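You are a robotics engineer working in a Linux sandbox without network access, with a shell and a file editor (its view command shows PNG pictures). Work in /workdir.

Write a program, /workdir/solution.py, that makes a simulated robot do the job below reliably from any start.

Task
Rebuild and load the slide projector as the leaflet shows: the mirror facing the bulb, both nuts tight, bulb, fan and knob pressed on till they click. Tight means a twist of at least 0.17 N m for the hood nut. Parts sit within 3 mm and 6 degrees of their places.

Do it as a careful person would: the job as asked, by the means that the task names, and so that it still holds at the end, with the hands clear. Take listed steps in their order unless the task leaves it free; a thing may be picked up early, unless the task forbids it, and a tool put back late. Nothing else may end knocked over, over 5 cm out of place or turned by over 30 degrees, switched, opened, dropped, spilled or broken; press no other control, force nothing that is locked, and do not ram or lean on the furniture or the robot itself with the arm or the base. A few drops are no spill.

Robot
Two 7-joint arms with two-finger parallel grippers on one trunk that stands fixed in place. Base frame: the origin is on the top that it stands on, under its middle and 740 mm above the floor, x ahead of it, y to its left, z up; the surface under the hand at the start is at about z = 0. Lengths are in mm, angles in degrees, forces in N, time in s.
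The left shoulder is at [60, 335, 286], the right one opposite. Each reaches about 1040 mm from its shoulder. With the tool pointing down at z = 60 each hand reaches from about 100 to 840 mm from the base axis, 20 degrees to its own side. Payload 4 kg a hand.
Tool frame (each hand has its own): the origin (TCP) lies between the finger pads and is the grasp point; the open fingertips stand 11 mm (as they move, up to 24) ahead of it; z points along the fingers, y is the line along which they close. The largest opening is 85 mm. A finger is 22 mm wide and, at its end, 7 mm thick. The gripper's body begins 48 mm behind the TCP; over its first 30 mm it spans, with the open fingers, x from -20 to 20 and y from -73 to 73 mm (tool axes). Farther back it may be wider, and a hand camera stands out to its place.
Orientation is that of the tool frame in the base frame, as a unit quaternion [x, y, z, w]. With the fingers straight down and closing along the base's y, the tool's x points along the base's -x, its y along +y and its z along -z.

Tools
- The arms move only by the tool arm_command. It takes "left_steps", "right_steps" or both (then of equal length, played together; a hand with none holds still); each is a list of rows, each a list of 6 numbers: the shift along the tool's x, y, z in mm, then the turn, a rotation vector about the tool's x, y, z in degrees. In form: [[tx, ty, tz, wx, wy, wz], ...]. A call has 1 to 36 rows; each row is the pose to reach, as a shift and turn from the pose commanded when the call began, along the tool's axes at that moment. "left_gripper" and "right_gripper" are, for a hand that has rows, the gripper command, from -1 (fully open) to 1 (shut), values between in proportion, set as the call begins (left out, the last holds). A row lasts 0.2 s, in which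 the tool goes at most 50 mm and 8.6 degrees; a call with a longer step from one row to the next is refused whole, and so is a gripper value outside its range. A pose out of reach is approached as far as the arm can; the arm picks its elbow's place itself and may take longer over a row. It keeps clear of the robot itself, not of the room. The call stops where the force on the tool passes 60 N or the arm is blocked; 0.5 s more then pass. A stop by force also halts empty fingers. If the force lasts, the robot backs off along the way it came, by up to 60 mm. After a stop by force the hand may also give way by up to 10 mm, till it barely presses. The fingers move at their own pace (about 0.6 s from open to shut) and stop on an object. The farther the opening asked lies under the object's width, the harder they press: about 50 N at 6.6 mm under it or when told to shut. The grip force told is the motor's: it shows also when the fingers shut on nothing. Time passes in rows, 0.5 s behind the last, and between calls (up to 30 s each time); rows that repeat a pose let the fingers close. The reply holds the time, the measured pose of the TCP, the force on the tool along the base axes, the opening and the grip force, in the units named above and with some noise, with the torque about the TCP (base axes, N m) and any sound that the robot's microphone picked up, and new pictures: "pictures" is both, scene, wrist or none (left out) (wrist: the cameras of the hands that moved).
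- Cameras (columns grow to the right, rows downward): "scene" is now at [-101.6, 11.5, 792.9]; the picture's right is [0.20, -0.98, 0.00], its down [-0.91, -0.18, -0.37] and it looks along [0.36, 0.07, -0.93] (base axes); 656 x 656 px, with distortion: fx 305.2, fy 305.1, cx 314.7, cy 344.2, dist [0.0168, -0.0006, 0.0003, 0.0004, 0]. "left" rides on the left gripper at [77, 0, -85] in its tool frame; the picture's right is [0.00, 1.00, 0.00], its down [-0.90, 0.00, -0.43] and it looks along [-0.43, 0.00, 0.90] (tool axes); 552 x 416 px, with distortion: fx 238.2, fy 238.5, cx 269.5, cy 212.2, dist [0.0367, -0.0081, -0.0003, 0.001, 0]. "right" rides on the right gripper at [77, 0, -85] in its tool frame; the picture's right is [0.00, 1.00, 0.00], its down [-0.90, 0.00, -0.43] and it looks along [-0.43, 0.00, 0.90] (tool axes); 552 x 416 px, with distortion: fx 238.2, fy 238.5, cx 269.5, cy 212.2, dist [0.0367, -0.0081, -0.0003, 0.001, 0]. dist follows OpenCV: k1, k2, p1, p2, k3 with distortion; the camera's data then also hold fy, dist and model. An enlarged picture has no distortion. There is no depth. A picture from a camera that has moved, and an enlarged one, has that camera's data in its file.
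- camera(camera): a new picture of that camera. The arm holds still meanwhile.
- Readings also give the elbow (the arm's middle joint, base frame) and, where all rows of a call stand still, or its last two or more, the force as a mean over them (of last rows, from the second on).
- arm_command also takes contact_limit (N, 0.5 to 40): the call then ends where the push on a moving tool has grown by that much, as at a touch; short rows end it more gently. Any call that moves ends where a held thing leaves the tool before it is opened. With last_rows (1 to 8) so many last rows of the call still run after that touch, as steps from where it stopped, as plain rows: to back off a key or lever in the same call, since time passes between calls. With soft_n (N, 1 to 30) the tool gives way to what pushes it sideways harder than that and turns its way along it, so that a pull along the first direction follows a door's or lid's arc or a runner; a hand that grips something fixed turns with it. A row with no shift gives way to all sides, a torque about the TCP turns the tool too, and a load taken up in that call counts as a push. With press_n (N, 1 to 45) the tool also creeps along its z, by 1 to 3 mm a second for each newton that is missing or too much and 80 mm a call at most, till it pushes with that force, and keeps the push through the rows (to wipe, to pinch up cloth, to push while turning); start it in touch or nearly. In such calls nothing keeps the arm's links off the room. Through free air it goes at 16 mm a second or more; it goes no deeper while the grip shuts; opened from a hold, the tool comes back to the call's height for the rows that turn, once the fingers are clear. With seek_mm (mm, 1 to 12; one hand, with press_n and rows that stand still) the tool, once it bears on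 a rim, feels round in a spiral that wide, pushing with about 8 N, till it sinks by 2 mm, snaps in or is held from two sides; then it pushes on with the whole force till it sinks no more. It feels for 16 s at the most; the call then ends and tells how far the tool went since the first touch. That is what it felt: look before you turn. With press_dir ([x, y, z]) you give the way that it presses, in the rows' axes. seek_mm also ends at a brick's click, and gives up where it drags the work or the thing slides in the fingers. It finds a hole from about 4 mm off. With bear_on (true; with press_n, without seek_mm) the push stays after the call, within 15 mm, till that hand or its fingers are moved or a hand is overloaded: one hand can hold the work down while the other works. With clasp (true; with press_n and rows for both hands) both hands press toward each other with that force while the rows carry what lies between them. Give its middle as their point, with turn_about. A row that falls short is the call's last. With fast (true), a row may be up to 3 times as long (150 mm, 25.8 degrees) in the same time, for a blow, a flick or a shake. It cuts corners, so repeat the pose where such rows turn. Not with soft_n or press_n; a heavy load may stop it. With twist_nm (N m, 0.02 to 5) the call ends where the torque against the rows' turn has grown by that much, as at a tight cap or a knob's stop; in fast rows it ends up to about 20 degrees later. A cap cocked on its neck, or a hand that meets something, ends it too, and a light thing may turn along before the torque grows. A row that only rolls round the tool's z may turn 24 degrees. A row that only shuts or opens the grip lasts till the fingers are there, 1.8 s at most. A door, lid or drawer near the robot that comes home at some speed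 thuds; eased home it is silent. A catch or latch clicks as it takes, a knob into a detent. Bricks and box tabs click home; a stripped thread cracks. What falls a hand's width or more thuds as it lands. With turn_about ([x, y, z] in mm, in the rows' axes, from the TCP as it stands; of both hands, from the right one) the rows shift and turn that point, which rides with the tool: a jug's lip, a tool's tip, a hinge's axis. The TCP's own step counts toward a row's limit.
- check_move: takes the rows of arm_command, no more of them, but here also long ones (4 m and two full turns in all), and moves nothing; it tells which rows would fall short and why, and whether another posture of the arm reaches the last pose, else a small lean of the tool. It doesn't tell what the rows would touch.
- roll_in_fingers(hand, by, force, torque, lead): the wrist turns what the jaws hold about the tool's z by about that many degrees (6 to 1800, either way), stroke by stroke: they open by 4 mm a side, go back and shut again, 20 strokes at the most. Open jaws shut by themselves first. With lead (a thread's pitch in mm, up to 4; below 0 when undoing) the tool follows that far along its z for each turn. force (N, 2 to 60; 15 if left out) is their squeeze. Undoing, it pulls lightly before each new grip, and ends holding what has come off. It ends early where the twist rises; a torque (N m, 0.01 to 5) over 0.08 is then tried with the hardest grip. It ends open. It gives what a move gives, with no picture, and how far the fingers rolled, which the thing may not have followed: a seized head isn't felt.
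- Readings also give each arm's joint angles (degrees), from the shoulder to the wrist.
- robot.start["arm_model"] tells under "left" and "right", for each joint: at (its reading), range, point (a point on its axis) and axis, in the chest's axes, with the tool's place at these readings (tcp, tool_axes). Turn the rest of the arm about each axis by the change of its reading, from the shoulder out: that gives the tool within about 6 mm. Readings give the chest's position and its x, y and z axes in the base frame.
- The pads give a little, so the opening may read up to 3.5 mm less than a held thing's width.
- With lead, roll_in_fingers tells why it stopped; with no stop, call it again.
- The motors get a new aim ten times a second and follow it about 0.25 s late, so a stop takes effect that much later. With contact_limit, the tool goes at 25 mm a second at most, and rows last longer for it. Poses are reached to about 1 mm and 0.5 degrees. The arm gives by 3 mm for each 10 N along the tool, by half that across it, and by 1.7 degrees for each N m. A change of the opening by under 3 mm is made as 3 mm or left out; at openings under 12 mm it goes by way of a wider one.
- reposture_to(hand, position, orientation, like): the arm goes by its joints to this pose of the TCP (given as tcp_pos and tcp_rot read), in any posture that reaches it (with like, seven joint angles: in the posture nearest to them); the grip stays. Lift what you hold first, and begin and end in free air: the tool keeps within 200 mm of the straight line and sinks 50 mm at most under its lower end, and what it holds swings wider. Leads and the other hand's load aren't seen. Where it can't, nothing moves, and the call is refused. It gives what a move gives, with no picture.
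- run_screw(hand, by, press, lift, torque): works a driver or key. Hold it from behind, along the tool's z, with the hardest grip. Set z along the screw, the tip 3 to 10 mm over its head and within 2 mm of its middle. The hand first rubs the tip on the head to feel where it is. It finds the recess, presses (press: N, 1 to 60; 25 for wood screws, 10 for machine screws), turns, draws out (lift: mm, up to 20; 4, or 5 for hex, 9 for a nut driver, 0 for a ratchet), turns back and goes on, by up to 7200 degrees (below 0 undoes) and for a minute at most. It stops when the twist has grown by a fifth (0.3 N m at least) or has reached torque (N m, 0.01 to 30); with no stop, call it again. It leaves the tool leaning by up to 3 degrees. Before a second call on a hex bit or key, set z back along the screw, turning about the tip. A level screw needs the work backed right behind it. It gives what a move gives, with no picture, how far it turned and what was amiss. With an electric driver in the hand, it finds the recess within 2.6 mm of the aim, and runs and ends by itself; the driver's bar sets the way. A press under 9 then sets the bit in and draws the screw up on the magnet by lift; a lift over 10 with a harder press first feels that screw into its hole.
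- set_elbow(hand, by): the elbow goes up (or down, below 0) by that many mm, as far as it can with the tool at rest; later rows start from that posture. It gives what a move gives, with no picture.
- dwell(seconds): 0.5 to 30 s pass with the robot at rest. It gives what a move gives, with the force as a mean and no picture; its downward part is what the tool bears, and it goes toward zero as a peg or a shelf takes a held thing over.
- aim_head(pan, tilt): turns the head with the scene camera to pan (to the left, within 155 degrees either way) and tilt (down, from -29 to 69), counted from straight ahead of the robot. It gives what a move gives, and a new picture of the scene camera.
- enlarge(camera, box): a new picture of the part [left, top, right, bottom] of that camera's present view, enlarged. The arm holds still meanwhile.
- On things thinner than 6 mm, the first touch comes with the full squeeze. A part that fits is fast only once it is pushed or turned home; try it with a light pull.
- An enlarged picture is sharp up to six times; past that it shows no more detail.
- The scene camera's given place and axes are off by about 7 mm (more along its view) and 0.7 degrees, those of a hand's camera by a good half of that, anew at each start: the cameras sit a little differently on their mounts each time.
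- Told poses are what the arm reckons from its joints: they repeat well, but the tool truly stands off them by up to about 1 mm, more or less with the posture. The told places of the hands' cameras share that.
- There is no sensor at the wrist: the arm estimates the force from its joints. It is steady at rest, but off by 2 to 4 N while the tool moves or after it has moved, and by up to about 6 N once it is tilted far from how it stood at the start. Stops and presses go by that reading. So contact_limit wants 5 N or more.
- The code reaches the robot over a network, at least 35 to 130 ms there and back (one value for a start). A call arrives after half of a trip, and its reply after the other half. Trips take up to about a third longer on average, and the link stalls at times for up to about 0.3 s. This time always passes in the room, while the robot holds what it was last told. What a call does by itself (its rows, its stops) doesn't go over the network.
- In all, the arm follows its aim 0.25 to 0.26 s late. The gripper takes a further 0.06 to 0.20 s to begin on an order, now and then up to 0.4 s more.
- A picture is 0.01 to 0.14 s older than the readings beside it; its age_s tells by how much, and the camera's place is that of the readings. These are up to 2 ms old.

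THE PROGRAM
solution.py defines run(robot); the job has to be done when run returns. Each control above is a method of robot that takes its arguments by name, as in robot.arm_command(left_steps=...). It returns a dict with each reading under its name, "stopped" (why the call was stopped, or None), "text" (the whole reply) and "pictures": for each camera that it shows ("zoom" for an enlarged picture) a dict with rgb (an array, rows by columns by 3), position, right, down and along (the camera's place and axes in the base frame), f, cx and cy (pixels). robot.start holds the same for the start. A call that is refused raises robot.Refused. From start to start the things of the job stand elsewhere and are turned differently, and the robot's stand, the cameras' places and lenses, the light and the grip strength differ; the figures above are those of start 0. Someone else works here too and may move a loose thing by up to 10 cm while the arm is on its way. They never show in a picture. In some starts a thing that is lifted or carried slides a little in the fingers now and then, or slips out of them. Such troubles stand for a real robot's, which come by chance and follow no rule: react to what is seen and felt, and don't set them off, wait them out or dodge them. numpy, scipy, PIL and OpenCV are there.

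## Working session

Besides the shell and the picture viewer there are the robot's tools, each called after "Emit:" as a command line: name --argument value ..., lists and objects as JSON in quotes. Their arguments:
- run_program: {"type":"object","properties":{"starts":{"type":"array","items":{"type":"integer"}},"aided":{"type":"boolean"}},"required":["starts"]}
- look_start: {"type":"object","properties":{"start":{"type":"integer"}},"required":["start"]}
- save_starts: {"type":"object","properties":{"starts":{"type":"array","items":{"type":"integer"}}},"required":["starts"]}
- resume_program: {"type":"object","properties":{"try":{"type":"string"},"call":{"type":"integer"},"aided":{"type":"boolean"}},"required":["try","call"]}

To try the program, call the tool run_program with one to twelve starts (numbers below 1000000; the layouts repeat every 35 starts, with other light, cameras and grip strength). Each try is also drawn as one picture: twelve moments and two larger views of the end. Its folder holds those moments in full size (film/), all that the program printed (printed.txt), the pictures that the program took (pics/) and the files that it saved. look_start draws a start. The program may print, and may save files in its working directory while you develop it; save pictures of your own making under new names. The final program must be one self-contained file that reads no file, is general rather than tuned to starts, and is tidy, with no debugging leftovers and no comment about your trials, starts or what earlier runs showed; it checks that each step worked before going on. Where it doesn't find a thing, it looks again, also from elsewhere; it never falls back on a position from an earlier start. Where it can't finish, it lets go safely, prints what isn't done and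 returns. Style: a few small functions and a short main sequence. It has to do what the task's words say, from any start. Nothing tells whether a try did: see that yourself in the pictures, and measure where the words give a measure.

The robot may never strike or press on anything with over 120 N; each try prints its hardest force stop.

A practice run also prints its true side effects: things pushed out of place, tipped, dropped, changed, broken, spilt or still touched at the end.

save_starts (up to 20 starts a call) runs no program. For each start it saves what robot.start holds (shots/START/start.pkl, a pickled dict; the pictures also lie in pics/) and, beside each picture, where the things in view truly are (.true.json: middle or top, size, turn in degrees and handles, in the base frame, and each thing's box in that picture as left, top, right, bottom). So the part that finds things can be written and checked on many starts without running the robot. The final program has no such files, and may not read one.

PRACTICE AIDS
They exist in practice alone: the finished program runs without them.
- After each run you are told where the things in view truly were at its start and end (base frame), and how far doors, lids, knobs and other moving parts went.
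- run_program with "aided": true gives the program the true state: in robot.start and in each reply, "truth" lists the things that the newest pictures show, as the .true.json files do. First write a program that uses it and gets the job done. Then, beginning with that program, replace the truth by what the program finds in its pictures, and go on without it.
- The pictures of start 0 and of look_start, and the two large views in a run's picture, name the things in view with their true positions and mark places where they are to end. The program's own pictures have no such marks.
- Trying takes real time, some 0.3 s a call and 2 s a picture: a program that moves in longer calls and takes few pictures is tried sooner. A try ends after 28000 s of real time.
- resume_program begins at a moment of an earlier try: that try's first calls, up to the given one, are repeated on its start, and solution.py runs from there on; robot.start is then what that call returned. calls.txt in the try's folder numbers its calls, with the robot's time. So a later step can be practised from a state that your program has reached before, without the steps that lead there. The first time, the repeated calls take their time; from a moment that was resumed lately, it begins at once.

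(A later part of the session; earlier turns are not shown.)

```bash
cd /workdir; cat $(ls -d runs/* | tail -1)/log.txt
```

```text
left go [-68.   8.   0.  90.   0.  82.  48.] [-66.9   8.9   2.1  88.7  -0.6  82.4  49. ] [-0.7   0.1   0.   -0.15  0.21 -0.17] 5.4 None
right go [ 54.  21.   0. 102.  -0.  57. -54.] [ 53.2  20.2  -0.9 102.8   0.5  57.2 -54.1] [-0.2   0.2   0.3  -0.23  0.   -0.34] 15.8 None
dwell [-0.2   0.2   0.3  -0.23  0.   -0.34]
dwell [-0.2   0.2   0.3  -0.23  0.   -0.34]
[0, 0, 20] [ 0.1   0.2   0.   -0.23  0.    0.23] [-2.2, 0.4, -0.9]
[0, 0, 20] [ 0.    0.3  -0.3  -0.23  0.    0.23] [-0.2, 0.5, 0.1]
[0, 0, -40] [0.5  0.1  0.7  0.   0.11 0.23] [-0.9, 1.9, -1.2]
[0.3, 0, 0] [ 0.    0.    0.1  -0.11  0.    0.23] [-0.9, 1.9, -0.8]
[0.3, 0, 0] [-0.3   0.    0.   -0.23  0.    0.23] [-0.9, 1.9, -0.7]
[0, 0.3, 0] [-0.3   0.3   0.1  -0.11  0.    0.23] [-0.9, 1.9, -0.8]
[0, 0.3, 0] [-0.3   0.6   0.   -0.23  0.    0.23] [-0.9, 1.9, -0.8]
[0, -0.6, 0] [-0.3   0.    0.1  -0.11  0.    0.23] [-0.9, 1.9, -0.8]
[-0.6, 0, 0] [ 0.3   0.    0.   -0.23  0.    0.23] [-0.9, 1.8, -0.8]
[0, 0, 10] [-0.7   0.   -0.2  -0.23  0.    0.23] [-0.8, 2.1, 0.1]
[0, 0, 10] [ 0.4  -0.3  -0.1  -0.23  0.    0.23] [-1.3, 1.6, -0.1]
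[0, 0, -20] [ 0.    0.4   0.2  -0.11  0.11  0.23] [-2.4, 1.6, -2.1]
[20, 0, 0] [-0.2  -0.2   0.1  -0.23 -0.11  0.23] [-1.1, 1.1, -1.2]
[-20, 0, 0] [-0.2  -0.4  -0.2  -0.11  0.11  0.23] [-0.1, 1.7, -1.1]
[0, 0, 0] [-0.1   0.2  -0.3  -0.23  0.    0.23] [0.2, 1.8, -1.3]
cl [0, 0, 20] [-0.1   0.2  -0.3  -0.23  0.    0.23] [-1.6, 1.6, -0.8] None
cl [0, 0, -20] [ 0.    0.5   0.   -0.11  0.11  0.23] [-0.9, 1.6, -1.9] None
right go [  5.  23.   0. 110.  -0.  47. 115.] [  2.6  22.6  -2.3 110.4   1.3  46.9 114.3] [ 0.4   0.1   0.6   0.04 -0.16  0.1 ] 9.2 None
dwell [ 0.3   0.1   0.5   0.04 -0.16  0.1 ]
dwell [ 0.3   0.1   0.6   0.04 -0.16  0.1 ]
[0, 0, 20] [ 0.1   0.4  -0.2   0.04 -0.16  0.1 ] [-1.4, 2.7, -0.9]
[0, 0, 20] [-0.3   0.3   0.    0.1  -0.06  0.1 ] [-0.6, 2.4, -0.1]
[0, 0, -40] [-0.1  -0.3   0.1  -0.06 -0.1   0.1 ] [-1.3, 1.8, -1.0]
[0.3, 0, 0] [-0.05  0.34 -0.2   0.04 -0.16  0.1 ] [-1.4, 1.7, -0.9]
[0.3, 0, 0] [ 0.1  -0.02 -0.1   0.04 -0.16  0.1 ] [-1.4, 1.7, -0.9]
[0, 0.3, 0] [-0.16 -0.17 -0.1   0.04 -0.16  0.1 ] [-1.4, 1.7, -0.9]
[0, 0.3, 0] [-0.42 -0.32 -0.1   0.04 -0.16  0.1 ] [-1.4, 1.7, -0.9]
[0, -0.6, 0] [ 0.1  -0.02 -0.1   0.04 -0.16  0.1 ] [-1.4, 1.6, -0.9]
[-0.6, 0, 0] [-0.1  -0.2  -0.2   0.04 -0.16  0.1 ] [-1.4, 1.8, -1.2]
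[0, 0, 10] [-0.4   0.3  -0.3   0.04 -0.16  0.1 ] [-2.0, 1.9, -0.8]
[0, 0, 10] [ 0.2   0.3  -0.4   0.04 -0.16  0.1 ] [-2.3, 1.3, -0.9]
[0, 0, -20] [ 0.1   0.4   0.5   0.04 -0.16  0.1 ] [-1.2, 2.1, -1.5]
[20, 0, 0] [ 0.4  -0.22  0.1   0.04 -0.16  0.1 ] [-1.7, 1.8, -1.2]
[-20, 0, 0] [0.1 0.  0.2 0.  0.  0.1] [-1.7, 1.2, -1.9]
[0, 0, 0] [-0.    0.3   0.    0.04 -0.16  0.1 ] [-1.7, 1.4, -1.9]
cl [0, 0, 20] [ 0.2   0.4   0.3   0.04 -0.16  0.1 ] [-0.6, 0.8, -1.5] None
cl [0, 0, -20] [ 0.6   0.5   0.6  -0.06 -0.1   0.1 ] [-2.2, 1.3, -0.9] None
t: 59.3
left_tcp_pos: [199.7, 679.9, 350.1]
left_tcp_rot: [0.985, 0.175, 0.002, 0.001]
left_force: [0.7, 0.5, 2.0]
left_moment: [-0.15, -0.06, -0.17]
left_opening: 85.2
left_finger_force: 0.0
left_joint angles: [-66.8, 8.9, 2.2, 88.7, -0.6, 82.4, 49.0]
left_elbow: [80.9, 392.1, 701.8]
right_tcp_pos: [450.6, -299.5, 150.6]
right_tcp_rot: [0.501, 0.866, 0.0, 0.001]
right_force: [-2.2, 1.3, -0.9]
right_moment: [-0.29, -0.18, 0.07]
right_opening: 85.2
right_finger_force: 0.2
right_joint angles: [2.5, 22.6, -2.4, 110.4, 1.4, 46.9, 114.2]
right_elbow: [222.1, -328.0, 674.1]
right joints allow a turn about the tool's z of: [360.0, -130.0]
chest position: [-0.0, -0.1, 286.0]
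chest axes: [[1.0, 0.0, 0.0], [0.0, 1.0, 0.0], [0.0, 0.0, 1.0]]
head pan, tilt: [8.7, 62.5]
['stopped', 'text', 't', 'left_tcp_pos', 'left_tcp_rot', 'left_force', 'left_moment', 'left_opening', 'left_finger_force', 'left_joint angles', 'left_elbow', 'right_tcp_pos', 'right_tcp_rot', 'right_force', 'right_moment', 'right_opening', 'right_finger_force', 'right_joint angles', 'right_elbow', "right joints allow a turn about the tool's z of", 'chest position', 'chest axes', 'head pan, tilt', 'pictures']
```

```bash
cd /workdir; ls -la; cat lib0.py
```

```text
total 16952
drwxr-xr-x  8 agent agent     4096 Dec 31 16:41 .
drwxr-xr-x 22 root  root      4096 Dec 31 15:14 ..
drwxr-xr-x  2 agent agent     4096 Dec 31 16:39 __pycache__
-rw-r--r--  1 agent agent     2358 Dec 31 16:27 ba.py
-rw-r--r--  1 agent agent     1732 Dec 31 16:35 bodyP.pkl
-rw-r--r--  1 agent agent     5689 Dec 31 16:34 eng.py
-rw-r--r--  1 agent agent     3548 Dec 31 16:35 fitbody.py
-rw-r--r--  1 agent agent     3859 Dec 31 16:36 fitparts.py
-rw-r--r--  1 agent agent     1298 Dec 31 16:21 kin.py
-rw-r--r--  1 agent agent     2660 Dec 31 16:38 lib0.py
-rw-r--r--  1 agent agent      789 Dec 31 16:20 mont.py
drwxr-xr-x  2 agent agent     4096 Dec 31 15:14 pics
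drwxr-xr-x 10 agent agent     4096 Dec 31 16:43 runs
drwxr-xr-x 14 agent agent     4096 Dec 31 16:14 shots
-rw-r--r--  1 agent agent     1053 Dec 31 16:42 solution.py
drwxr-xr-x  3 agent agent     4096 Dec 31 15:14 start0
drwxr-xr-x  2 agent agent     4096 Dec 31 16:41 tmp
-rw-r--r--  1 agent agent 17279225 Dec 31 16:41 views2.pkl
import numpy as np, pickle
from scipy.spatial.transform import Rotation as Rot
def pose(p=(0,0,0), R=np.eye(3)):
    T=np.eye(4); T[:3,:3]=R; T[:3,3]=p; return T
def rot(ax,deg): return Rot.from_euler(ax,deg,degrees=True).as_matrix()
DOWN=rot('y',180)
def tool(p,yaw=0,tilt=0): return pose(p,rot('z',yaw)@DOWN@rot('y',tilt))
CAM=pose([77,0,-85],np.array([[0,1,0],[-0.9022,0,-0.4313],[-0.4313,0,0.9022]]).T)
class Arm:
    def __init__(s,robot,h):
        s.r=robot; s.h=h; s.read(robot.start)
    def read(s,r):
        s.last=r
        s.T=pose(r[s.h+'_tcp_pos'],Rot.from_quat(r[s.h+'_tcp_rot']).as_matrix()); s.q=np.array(r[s.h+'_joint angles']); return r
    def rows(s,G,v=45,w=8,hold=0):
        D=np.linalg.inv(s.T)@G; rv=Rot.from_matrix(D[:3,:3]).as_rotvec(degrees=True)
        n=int(max(1,np.ceil(np.linalg.norm(D[:3,3])/v),np.ceil(np.linalg.norm(rv)/w)))
        return [list(map(float,np.r_[D[:3,3],rv]*min(1,(i+1)/n))) for i in range(n+hold)]
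    def move(s,G,v=45,w=8,hold=0,grip=None,**k):
        rows=s.rows(G,v,w,hold)
        if grip is not None: k[s.h+'_gripper']=grip
        r=s.read(s.r.arm_command(**{s.h+'_steps':rows[:36]},**k))
        if len(rows)>36 and not r['stopped']: return s.move(G,v,w,hold)
        return r
    def err(s,G):
        D=np.linalg.inv(G)@s.T
        return np.round(np.r_[s.T[:3,3]-G[:3,3],Rot.from_matrix(D[:3,:3]).as_rotvec(degrees=True)],2)
    def look_pose(s,target,dist,yaw,tilt=25.55):
        T=tool([0,0,0],yaw,tilt); C=T@CAM
        T[:3,3]=np.array(target)-C[:3,2]*dist-C[:3,3]; return T
    def zoom(s,z=2.0,c=(269.5,212.2)):
        w,h=552/z/2,416/z/2
        return s.r.enlarge(camera=s.h,box=[max(0,int(c[0]-w)),max(0,int(c[1]-h)),min(552,int(c[0]+w)),min(416,int(c[1]+h))])
def ik(h,T):
    s=1 if h=='left' else -1
    v=T[:3,3]-309.5*T[:3,2]-[60,335*s,286]; d=np.linalg.norm(v)
    if not 245<d<733: return None
    az=np.degrees(np.arctan2(v[1],v[0]))
    j4=180-np.degrees(np.arccos((421**2+314.4**2-d*d)/(2*421*314.4)))
    j2=np.degrees(np.arccos(v[2]/d)-np.arccos((421**2+d*d-314.4**2)/(2*421*d)))
    a,j6,c=Rot.from_matrix((rot('z',az)@rot('y',j2+j4)).T@T[:3,:3]@rot('z',180)).as_euler('ZYZ',degrees=True)
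    return np.array([-s*az,j2,0,j4,s*a,j6,s*c])
def go(A,G):
    q=ik(A.h,G)
    if q is None: print('no ik'); return None
    t=A.last['t']
    try:
        r=A.read(A.r.reposture_to(hand=A.h,position=G[:3,3].tolist(),orientation=Rot.from_matrix(G[:3,:3]).as_quat().tolist(),like=np.clip(q,-170,170).tolist()))
    except A.r.Refused as e:
        print('refused',e,q.round()); return None
    print(A.h,'go',q.round(),A.q,A.err(G),round(r['t']-t,1),r['stopped'])
    return r
```

```bash
cd /workdir; cat eng.py; cat fitbody.py; cat fitparts.py; cat mont.py
```

```text
import numpy as np, cv2
from scipy.optimize import least_squares
from scipy.ndimage import map_coordinates
from lib0 import pose, rot, Rot, CAM
def lathe(profile, at=(0,0,0), R=np.eye(3), n=40, scale=(1,1), c=0):
    pr=np.array(profile,float); a=(np.arange(n)+.5)*2*np.pi/n
    k=np.sqrt(2) if n==4 else 1
    V=np.stack([pr[:,:1]*np.cos(a)*scale[0]*k,pr[:,:1]*np.sin(a)*scale[1]*k,pr[:,1:]+0*a],-1).reshape(-1,3)@R.T+at
    i,j=np.meshgrid(np.arange(len(pr)-1),np.arange(n),indexing='ij')
    F=np.stack([i*n+j,i*n+(j+1)%n,(i+1)*n+(j+1)%n,(i+1)*n+j],-1).reshape(-1,4)
    return V,F
def box(x0,x1,y0,y1,z0,z1):
    return lathe([(0,z0),(1,z0),(1,z1),(0,z1)],((x0+x1)/2,(y0+y1)/2,0),n=4,scale=(abs(x1-x0)/2,abs(y1-y0)/2))
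def join(parts):
    o=np.cumsum([0]+[len(v) for v,f in parts])
    return np.vstack([v for v,f in parts]),np.vstack([f+k for (v,f),k in zip(parts,o)])
def topo(V,F):
    d={}
    for fi,f in enumerate(F):
        for a,b in zip(f,np.roll(f,-1)): d.setdefault((min(a,b),max(a,b)),[]).append(fi)
    E=[(k,v) for k,v in d.items() if len(v)==2 and np.linalg.norm(V[k[0]]-V[k[1]])>1e-3]
    return np.array([k for k,v in E]),np.array([v for k,v in E])
def normals(V,F):
    N=np.cross(V[F[:,2]]-V[F[:,0]],V[F[:,3]]-V[F[:,1]]); return N/(np.linalg.norm(N,axis=1,keepdims=True)+1e-12)
def proj(pic,X): return X[:,:2]/X[:,2:]*pic['f']+[pic['cx'],pic['cy']]
def campose(p):
    M=np.array([p['right'],p['down'],p['along']]).T; u,s,vt=np.linalg.svd(M); return pose(p['position'],u@vt)
def xf(T,X): return X@T[:3,:3].T+T[:3,3]
def twist(v): return pose(v[:3],Rot.from_rotvec(v[3:],degrees=True).as_matrix())
def hidden(X,V,F,eps=0.4):
    N=normals(V,F); d=(N*V[F[:,0]]).sum(1); k=d<0; F,N,d=F[k],N[k],d[k]
    t=d/np.minimum(X@N.T,-1e-9)
    ok=(1-t)*np.linalg.norm(X,axis=1)[:,None]>eps
    for i in range(4):
        c=np.cross(V[F[:,i]],V[F[:,(i+1)%4]]); ok&=X@c.T<=1e-7
    return ok.any(1)
def samples(V,F,E,EF,pic,step=5,occ=None):
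    N=normals(V,F); fr=(N*V[F[:,0]]).sum(1)<0
    a,b=fr[EF[:,0]],fr[EF[:,1]]
    use=np.nonzero((a!=b)|(a&b&((N[EF[:,0]]*N[EF[:,1]]).sum(1)<.8)))[0]
    u=proj(pic,V); L=np.minimum(np.linalg.norm(u[E[use,0]]-u[E[use,1]],axis=1),3000)/step
    c=np.r_[0,np.cumsum(L)]; s=np.arange(.5,c[-1]); k=np.searchsorted(c,s)-1
    e=E[use[k]]; t=((s-c[k])/L[k])[:,None]
    X=V[e[:,0]]*(1-t)+V[e[:,1]]*t; p=proj(pic,X); h,w=pic['rgb'].shape[:2]
    ok=(p[:,0]>3)&(p[:,0]<w-4)&(p[:,1]>3)&(p[:,1]<h-4)&(X[:,2]>10)
    e,t,X=e[ok],t[ok],X[ok]
    ok=~hidden(X,V,F)
    if occ is not None: ok&=~hidden(X,*occ)
    return e[ok],t[ok]
def search(pic,p,n,r):
    if 'img' not in pic: pic['img']=cv2.GaussianBlur(pic['rgb'].astype(np.float32),(0,0),.8)
    s=np.arange(-r-1.5,r+1.51,.5); tg=n[:,::-1]*[1,-1]
    I=0
    for o in (-1.5,0,1.5):
        q=(p[:,None]+n[:,None]*s[None,:,None]+tg[:,None]*o).astype(np.float32)
        I=I+cv2.remap(pic['img'],q[...,0],q[...,1],cv2.INTER_LINEAR,borderMode=cv2.BORDER_REPLICATE)/3
    g=np.linalg.norm(I[:,4:]-I[:,:-4],axis=2); s=s[2:-2]
    pk=(g[:,1:-1]>=g[:,2:])&(g[:,1:-1]>g[:,:-2])
    sc=pk*np.sqrt(g[:,1:-1])*np.exp(-.5*(s[1:-1]/(.7*r))**2)
    k=sc.argmax(1)+1; i=np.arange(len(p)); a,b,c=g[i,k-1],g[i,k],g[i,k+1]
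    off=s[k]+.25*(a-c)/np.minimum(a-2*b+c,-1e-6)
    return off,np.where(sc.max(1)>0,np.clip((b-6)/14,0,1),0)
def fit(fn,x0,pics,prior,ranges=(12,8,5,3,2),verbose=False,occ=None,step=5):
    """fn(x)->(V,F,[T cam<-obj per pic]); prior: sigma per param"""
    x=np.array(x0,float); V,F,_=fn(x); E,EF=topo(V,F)
    for r in ranges:
        V,F,Ts=fn(x); S=[]
        for i,(pic,T) in enumerate(zip(pics,Ts)):
            W=xf(T,V); e,t=samples(W,F,E,EF,pic,step,occ=None if occ is None else occ[i])
            if not len(e): S.append(None); continue
            a,b=proj(pic,W[e[:,0]]),proj(pic,W[e[:,1]]); d=b-a; n=d[:,::-1]*[1,-1]/np.linalg.norm(d,axis=1,keepdims=True)
            p=proj(pic,W[e[:,0]]*(1-t)+W[e[:,1]]*t); off,w=search(pic,p,n,r)
            S.append((e,t,n,(p*n).sum(1)+off,w))
        def res(x):
            V,F,Ts=fn(x)
            return np.concatenate([(proj(pic,xf(T,V[s[0][:,0]]*(1-s[1])+V[s[0][:,1]]*s[1]))*s[2]).sum(1)-s[3] for pic,T,s in zip(pics,Ts,S) if s is not None])
        w0=np.concatenate([s[4] for s in S if s is not None]); r0=res(x)
        J=np.array([(res(x+1e-3*np.eye(len(x))[i])-r0)/1e-3 for i in range(len(x))]).T
        dx=np.zeros(len(x)); P=np.diag(1/np.array(prior,float)**2)
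        for it in range(8):
            rr=r0+J@dx; w=w0/(1+(rr/(r*.25*(1+2*.5**it)))**2)**2
            H=J.T@(J*w[:,None])+P; dx=-np.linalg.solve(H,J.T@(w*r0)+P@(x-x0))
        x=x+dx
        if verbose: print(r,len(r0),'inl',round(float((w0*(abs(rr)<1)).sum()/len(rr)),3),'med',np.median(abs(rr[w0>.5])).round(3))
    return x,np.sqrt(np.diag(np.linalg.inv(H)))
def overlay(V,F,T,pic,scale=1,occ=None):
    E,EF=topo(V,F); W=xf(T,V); e,t=samples(W,F,E,EF,pic,4/scale**.5,occ)
    p=proj(pic,W[e[:,0]]*(1-t)+W[e[:,1]]*t); im=cv2.resize(pic['rgb'][...,::-1],None,fx=scale,fy=scale,interpolation=cv2.INTER_CUBIC)
    for q in (p+.5)*scale-.5: cv2.circle(im,(int(q[0]*16),int(q[1]*16)),10,(0,255,0),-1,cv2.LINE_AA,4)
    return im
def loft(rects):
    r=np.array(rects,float); V=np.stack([r[:,[1,0,0,1]],r[:,[3,3,2,2]],r[:,[4]*4]],-1)
    V=np.concatenate([V[:1]*0+V[0].mean(0),V,V[:1]*0+V[-1].mean(0)]); n=4
    i,j=np.meshgrid(np.arange(len(V)-1),np.arange(n),indexing='ij')
    return V.reshape(-1,3),np.stack([i*n+j,i*n+(j+1)%n,(i+1)*n+(j+1)%n,(i+1)*n+j],-1).reshape(-1,4)
def wall(x0,x1,y0,y1,z0,z1,ch=(0,0,0,0),h=1):
    a=np.array([x0,x1,y0,y1]); return loft([[*a,z0],[*a,z1-h],[*(a+np.array(ch)*[1,-1,1,-1]),z1]])
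def moved(m,T): return xf(T,m[0]),m[1]
import pickle,sys,os
from eng import *
from mont import mont
np.set_printoptions(suppress=True,precision=2,linewidth=200)
V=pickle.load(open('runs/005_start4/views.pkl','rb'))+[v for v in pickle.load(open('runs/006_start4/views.pkl','rb')) if v[0] in('body','bodyL','detail')]
pics=[v[4] for v in V]; C=[campose(p) for p in pics]
RX=rot('y',90)
P0={'top':40,'ay': 40, 'sx': -49.03, 'sz': 47.91, 'sro': 11.04, 'sri': 6.26, 'fx': -116.09, 'fz': 55.05, 'fdz': 43.2, 'fdr': 8., 'fr': 2.9, 'ftr': 1.96, 's1x': -135.19, 's1y': 73.9, 's2x': 15.25, 's2y': 2.7, 'stz': 115.07, 'sr': 2.78, 'str': 1.99, 'kx': 99.46, 'ky': -55.4, 'kdz': 43.2, 'kdr': 8., 'kz': 54, 'kr': 2.95, 'gx0': 49.35, 'gx1': 55.32, 'gw': 29.81, 'gz': 93.7, 'gww': 18.27, 'gz0': 50.49, 'gz1': 79.0, 'tx0': 73.19, 'tx1': 109.36, 'tz': 64.74, 'tro': 25.25, 'tri': 20.53, 'mx':-35.3,'my':-56.1,'mL':59.5,'mW':33,'mz': 48.05, 'mw': 4.04,'mc':1.3,'pz': 59.92, 'pw': 26.61, 'pd': 7.11, 'pt': 3.1,'pc':1.2,'ph':1.9,'p0': -77.05, 'p1': -21.0, 'p2': 3.11, 'p3': 27.16, 'w': 6.45}
K=list(P0)
def body(p):
    g=type('g',(),p); t=g.top
    s=[lathe([(g.sro,t),(g.sro,g.sz),(g.sri,g.sz),(g.sri,t)],(g.sx,g.ay,0)),
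       lathe([(g.fdr,t),(g.fdr,g.fdz),(g.fr,g.fdz),(g.fr,g.fz-1),(g.ftr,g.fz),(0,g.fz)],(g.fx,g.ay,0)),
       lathe([(g.kdr,t),(g.kdr,g.kdz),(g.kr,g.kdz),(g.kr,g.kz-1),(g.ftr,g.kz),(0,g.kz)],(g.kx,g.ky,0)),
       box(g.gx0,g.gx1,g.ay-g.gw,g.ay-g.gww,t,g.gz),box(g.gx0,g.gx1,g.ay+g.gww,g.ay+g.gw,t,g.gz),box(g.gx0,g.gx1,g.ay-g.gww,g.ay+g.gww,g.gz1,g.gz),box(g.gx0,g.gx1,g.ay-g.gww,g.ay+g.gww,t,g.gz0),
       lathe([(g.tri,g.tx0),(g.tro,g.tx0),(g.tro,g.tx1),(g.tri,g.tx1),(g.tri,g.tx0+.01)],(0,g.ay,g.tz),RX)]
    for a in (0,180):
        T=pose((g.mx,g.my,0),rot('z',a))
        s+=[moved(wall(-g.mL,g.mL,g.mW-g.mw,g.mW,t,g.mz,(0,0,g.mc,0),g.mc),T),moved(wall(g.mL-g.mw,g.mL,g.mw-g.mW,g.mW-g.mw,t,g.mz,(g.mc,0,0,0),g.mc),T)]
        for x in (g.p0,g.p1,g.p2,g.p3):
            T=pose((x,g.ay,0),rot('z',a)); w=g.w
            s+=[moved(m,T) for m in (wall(-w,w,g.pw-g.pt,g.pw,t,g.pz,(0,0,g.pc,0),g.ph),wall(w-g.pt,w,g.pw-g.pd,g.pw-g.pt,t,g.pz,(g.pc,0,0,0),g.ph),wall(-w,g.pt-w,g.pw-g.pd,g.pw-g.pt,t,g.pz,(0,g.pc,0,0),g.ph))]
    for x,y in ((g.s1x,g.s1y),(g.s2x,g.s2y)): s.append(lathe([(g.sr,t),(g.sr,g.stz-1),(g.str,g.stz),(0,g.stz)],(x,y,0)))
    return join(s)
def fs(s): return np.diag([1+s/100,1+s/100,1,1])
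if __name__=='__main__':
  # per-hand calibration with the model fixed, f scale free
  Vv,F=body(P0); HE={}
  for h,z in (('right',12),('left',0)):
    I=[i for i,v in enumerate(V) if v[1]==h and v[0].startswith('body')]
    def fn(x): return Vv,F,[fs(x[10])@np.linalg.inv(C[i]@twist(x[:6]))@pose(x[6:9],rot('z',x[9])) for i in I]
    x,sd=fit(fn,[0,0,z,0,0,0,285,98,0,179,0],[pics[i] for i in I],[5,5,10,.5,.5,.5,2,2,2,1,2],ranges=(14,12,10,8,6,5,4,3,2,2),step=4)
    print(h,x,sd); HE[h]=x
  # joint, with small per-view corrections
  n=len(V)
  def fn(x):
    Vv,F=body(dict(zip(K,x[:len(K)]))); d=x[len(K):].reshape(-1,6)
    return Vv,F,[fs(HE[v[1]][10])@np.linalg.inv(c@twist(HE[v[1]][:6]))@pose(HE[v[1]][6:9],rot('z',HE[v[1]][9]))@twist(e) for c,v,e in zip(C,V,d)]
  x,sd=fit(fn,np.r_[[P0[k] for k in K],np.zeros(6*n)],pics,[.01,.01]+[2]*(len(K)-2)+[.1,.1,.1,.02,.02,.02]*n,ranges=(3,3,3,2,2),verbose=False,step=8)
  print({k:round(float(v),2) for k,v in zip(K,x)}); print(x[len(K):].reshape(-1,6).std(0))
  pickle.dump((dict(zip(K,x)),HE),open('bodyP.pkl','wb'))
  Vv,F,Ts=fn(x)
  mont([overlay(Vv,F,Ts[i],pics[i],1) for i in (7,15,28,29,30,34)],'tmp/m.png',3)
import pickle,sys,os
from eng import *
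from mont import mont
np.set_printoptions(suppress=True,precision=2,linewidth=200)
V=pickle.load(open('runs/006_start4/views.pkl','rb'))
if os.path.exists('views2.pkl'): V+=pickle.load(open('views2.pkl','rb'))
_,HE=pickle.load(open('bodyP.pkl','rb'))
RX=rot('y',90)
def hood(g):
    s=[box(g.x0,g.x1,-g.w,g.w,g.h-g.t,g.h),box(g.x0,g.x1,g.w-g.t,g.w,0,g.h-g.t),box(g.x0,g.x1,-g.w,g.t-g.w,0,g.h-g.t),box(g.x0,g.x0+g.t,g.t-g.w,g.w-g.t,0,g.h-g.t),box(g.v0,g.v1,g.vy-g.vw,g.vy+g.vw,g.h,g.vh)]
    for x,y in ((g.h1x,g.h1y),(g.h2x,g.h2y)): s.append(lathe([(g.hr,g.h-.01),(g.hr,g.h+.05),(0,g.h+.05)],(x,y,0)))
    s+=[box(g.b0+g.bp*i-g.bt,g.b0+g.bp*i+g.bt,g.vy-g.bw,g.vy+g.bw,g.vh-.01,g.vh+.1) for i in range(8)]
    return join(s)
def mag(g):
    s=[moved(wall(-g.L,g.L,g.W-g.t,g.W,0,g.h,(0,0,g.c,0),g.ch),pose(R=rot('z',a))) for a in (0,180)]
    y=g.W-g.t
    s+=[wall(g.p*(i-2.5)+g.s,g.p*(i-1.5)-g.s,-y,y,0,g.h2,(g.c,g.c,0,0),g.ch) for i in range(5)]
    s+=[moved(wall(g.p*2.5+g.s,g.L,-y,y,0,g.h2,(g.c,g.c,0,0),g.ch),pose(R=rot('z',a))) for a in (0,180)]
    return join(s)
def rack(n):
    def f(g):
        s=[box(g.p*(i-(n-1)/2)-g.t,g.p*(i-(n-1)/2)+g.t,-g.w,g.w,6,g.z) for i in range(n)]
        s+=[moved(wall(-g.L,g.L,g.W-3,g.W,0,g.h,(0,0,1.5,0),2),pose(R=rot('z',a))) for a in (0,180)]+[box(-g.L,g.L,3-g.W,g.W-3,0,g.h-2)]
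        return join(s)
    return f
def lens(g): return moved(lathe([(0,-35),(g.r-g.c,-35),(g.r,-35+g.c),(g.r,g.x),(g.R,g.x),(g.R,g.e-g.c2),(g.R-g.c2,g.e),(g.ri,g.e),(g.ri,g.e-.1),(0,g.e-.1)],R=RX),pose(R=rot('y',g.tilt)))
def fan(g):
    return join([lathe([(0,0),(g.R,0),(g.R,g.d),(g.r,g.d),(g.r,g.h-g.c),(g.r-g.c,g.h),(0,g.h)])]+[moved(box(g.r,g.bR,-g.bt,g.bt,g.d,g.bh),pose(R=rot('z',45*i))) for i in range(8)])
def bulb(g): return lathe([(0,-23),(g.r-.5,-23),(g.r,-22.5),(g.r,g.a),(g.R,g.b),(g.R,g.c),(g.rt,g.e),(0,g.e)],R=rot('x',90))
def nut(g): return lathe([(g.ri,0),(g.R,0),(g.R,g.h),(g.ri,g.h),(g.ri,0.01)])
def knob(g): return lathe([(0,0),(g.R,0),(g.R,g.h-g.ch),(g.R-g.c,g.h),(g.r,g.h),(g.r,g.h+.3),(0,g.h+.3)])
J={'hood':(hood,[443,449,0,35],dict(x0=-94.5,x1=94.5,w=47,h=62,t=3,v0=-30,v1=30,vy=0,vw=12,vh=80,h1x=-80,h1y=34,h2x=68,h2y=-37,hr=4,b0=-23,bp=6.6,bt=1.8,bw=8.5)),
 'mag':(mag,[310,-169,0,-62],dict(L=55,W=28.5,t=3,h=26,h2=26,c=2,ch=3.3,p=18,s=1.9)),
 'slides':(rack(6),[206,-237,0,-90],dict(p=32,t=1.5,w=25,z=56,L=90,W=28.5,h=20)),
 'optics':(rack(4),[265,370,0,-90],dict(p=36,t=3,w=23,z=52,L=73,W=26.5,h=20)),
 'lens':(lens,[543,-381,23,57],dict(r=20,c=1.5,x=10,R=23.5,e=35,c2=1,ri=18,tilt=-5)),
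 'fan':(fan,[164,263,0,0],dict(R=22,d=3,r=8,h=32,c=1,bR=21.5,bt=.7,bh=16)),
 'bulb':(bulb,[436,241,9,64],dict(r=6,a=-12,R=9,b=-7,c=19,rt=6.5,e=23)),
 'nut':(nut,[0,0,0,0],dict(ri=3,R=12.3,h=14)),
 'knob':(knob,[0,0,0,0],dict(R=14,h=18,c=1,ch=1,r=10))}
def run(name,p0=None,show=3,rg=(14,12,10,8,6,5,4,3,2,2),**kw):
    f,pp,P=J[name]; P={**P,**kw}; K=list(P); vs=[v for v in V if v[0]==name]; pics=[v[4] for v in vs]; pp=np.array(p0 or pp,float); h=vs[0][1]
    off=HE[h][6:9]-[285,97,0]; pp[:3]+=off
    def fn(x):
        Vv,F=f(type('g',(),dict(zip(K,x[4:])))); d=x[4+len(K):].reshape(-1,3)
        return Vv,F,[np.linalg.inv(campose(p)@twist(HE[h][:6]))@pose(x[:3]+e,rot('z',x[3])) for p,e in zip(pics,d)]
    x=np.r_[pp,[P[k] for k in K],np.zeros(3*len(vs))]
    x,sd=fit(fn,x,pics,[2,2,1,1]+[.02]*len(K)+[.03]*3*len(vs),ranges=(20,16,12,10,8))
    x,sd=fit(fn,x,pics,[2,2,.3,1]+[1]*len(K)+[.1]*3*len(vs),ranges=rg)
    print(name,x[:4]-np.r_[off,0],{k:round(float(v),2) for k,v in zip(K,x[4:])})
    Vv,F,Ts=fn(x); return [overlay(Vv,F,T,p) for T,p in list(zip(Ts,pics))[:show]]
if __name__=='__main__':
    o=run('hood')+run('mag',show=2)+run('slides',show=2)[1:]+run('optics',show=1)+run('lens',show=2)+run('fan',show=1)+run('bulb',show=2)
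    mont(o,'tmp/m.png',3)
import sys,cv2,numpy as np
def mont(ims,out,cols=3,scale=1.0,labels=None):
    h=max(i.shape[0] for i in ims); w=max(i.shape[1] for i in ims)
    rows=(len(ims)+cols-1)//cols
    G=np.zeros((rows*h,cols*w,3),np.uint8)
    for k,i in enumerate(ims):
        y,x=k//cols*h,k%cols*w
        G[y:y+i.shape[0],x:x+i.shape[1]]=i
        if labels: cv2.putText(G,str(labels[k]),(x+4,y+18),0,0.6/scale if scale<1 else 0.6,(0,255,255),1 if scale>=1 else 2)
    if scale!=1: G=cv2.resize(G,None,fx=scale,fy=scale,interpolation=cv2.INTER_AREA if scale<1 else cv2.INTER_CUBIC)
    cv2.imwrite(out,G)
if __name__=='__main__':
    out,cols,scale=sys.argv[1],int(sys.argv[2]),float(sys.argv[3])
    fs=sys.argv[4:]
    mont([cv2.imread(f) for f in fs],out,cols,scale,[f.split('/')[-1][:-4] for f in fs])
```

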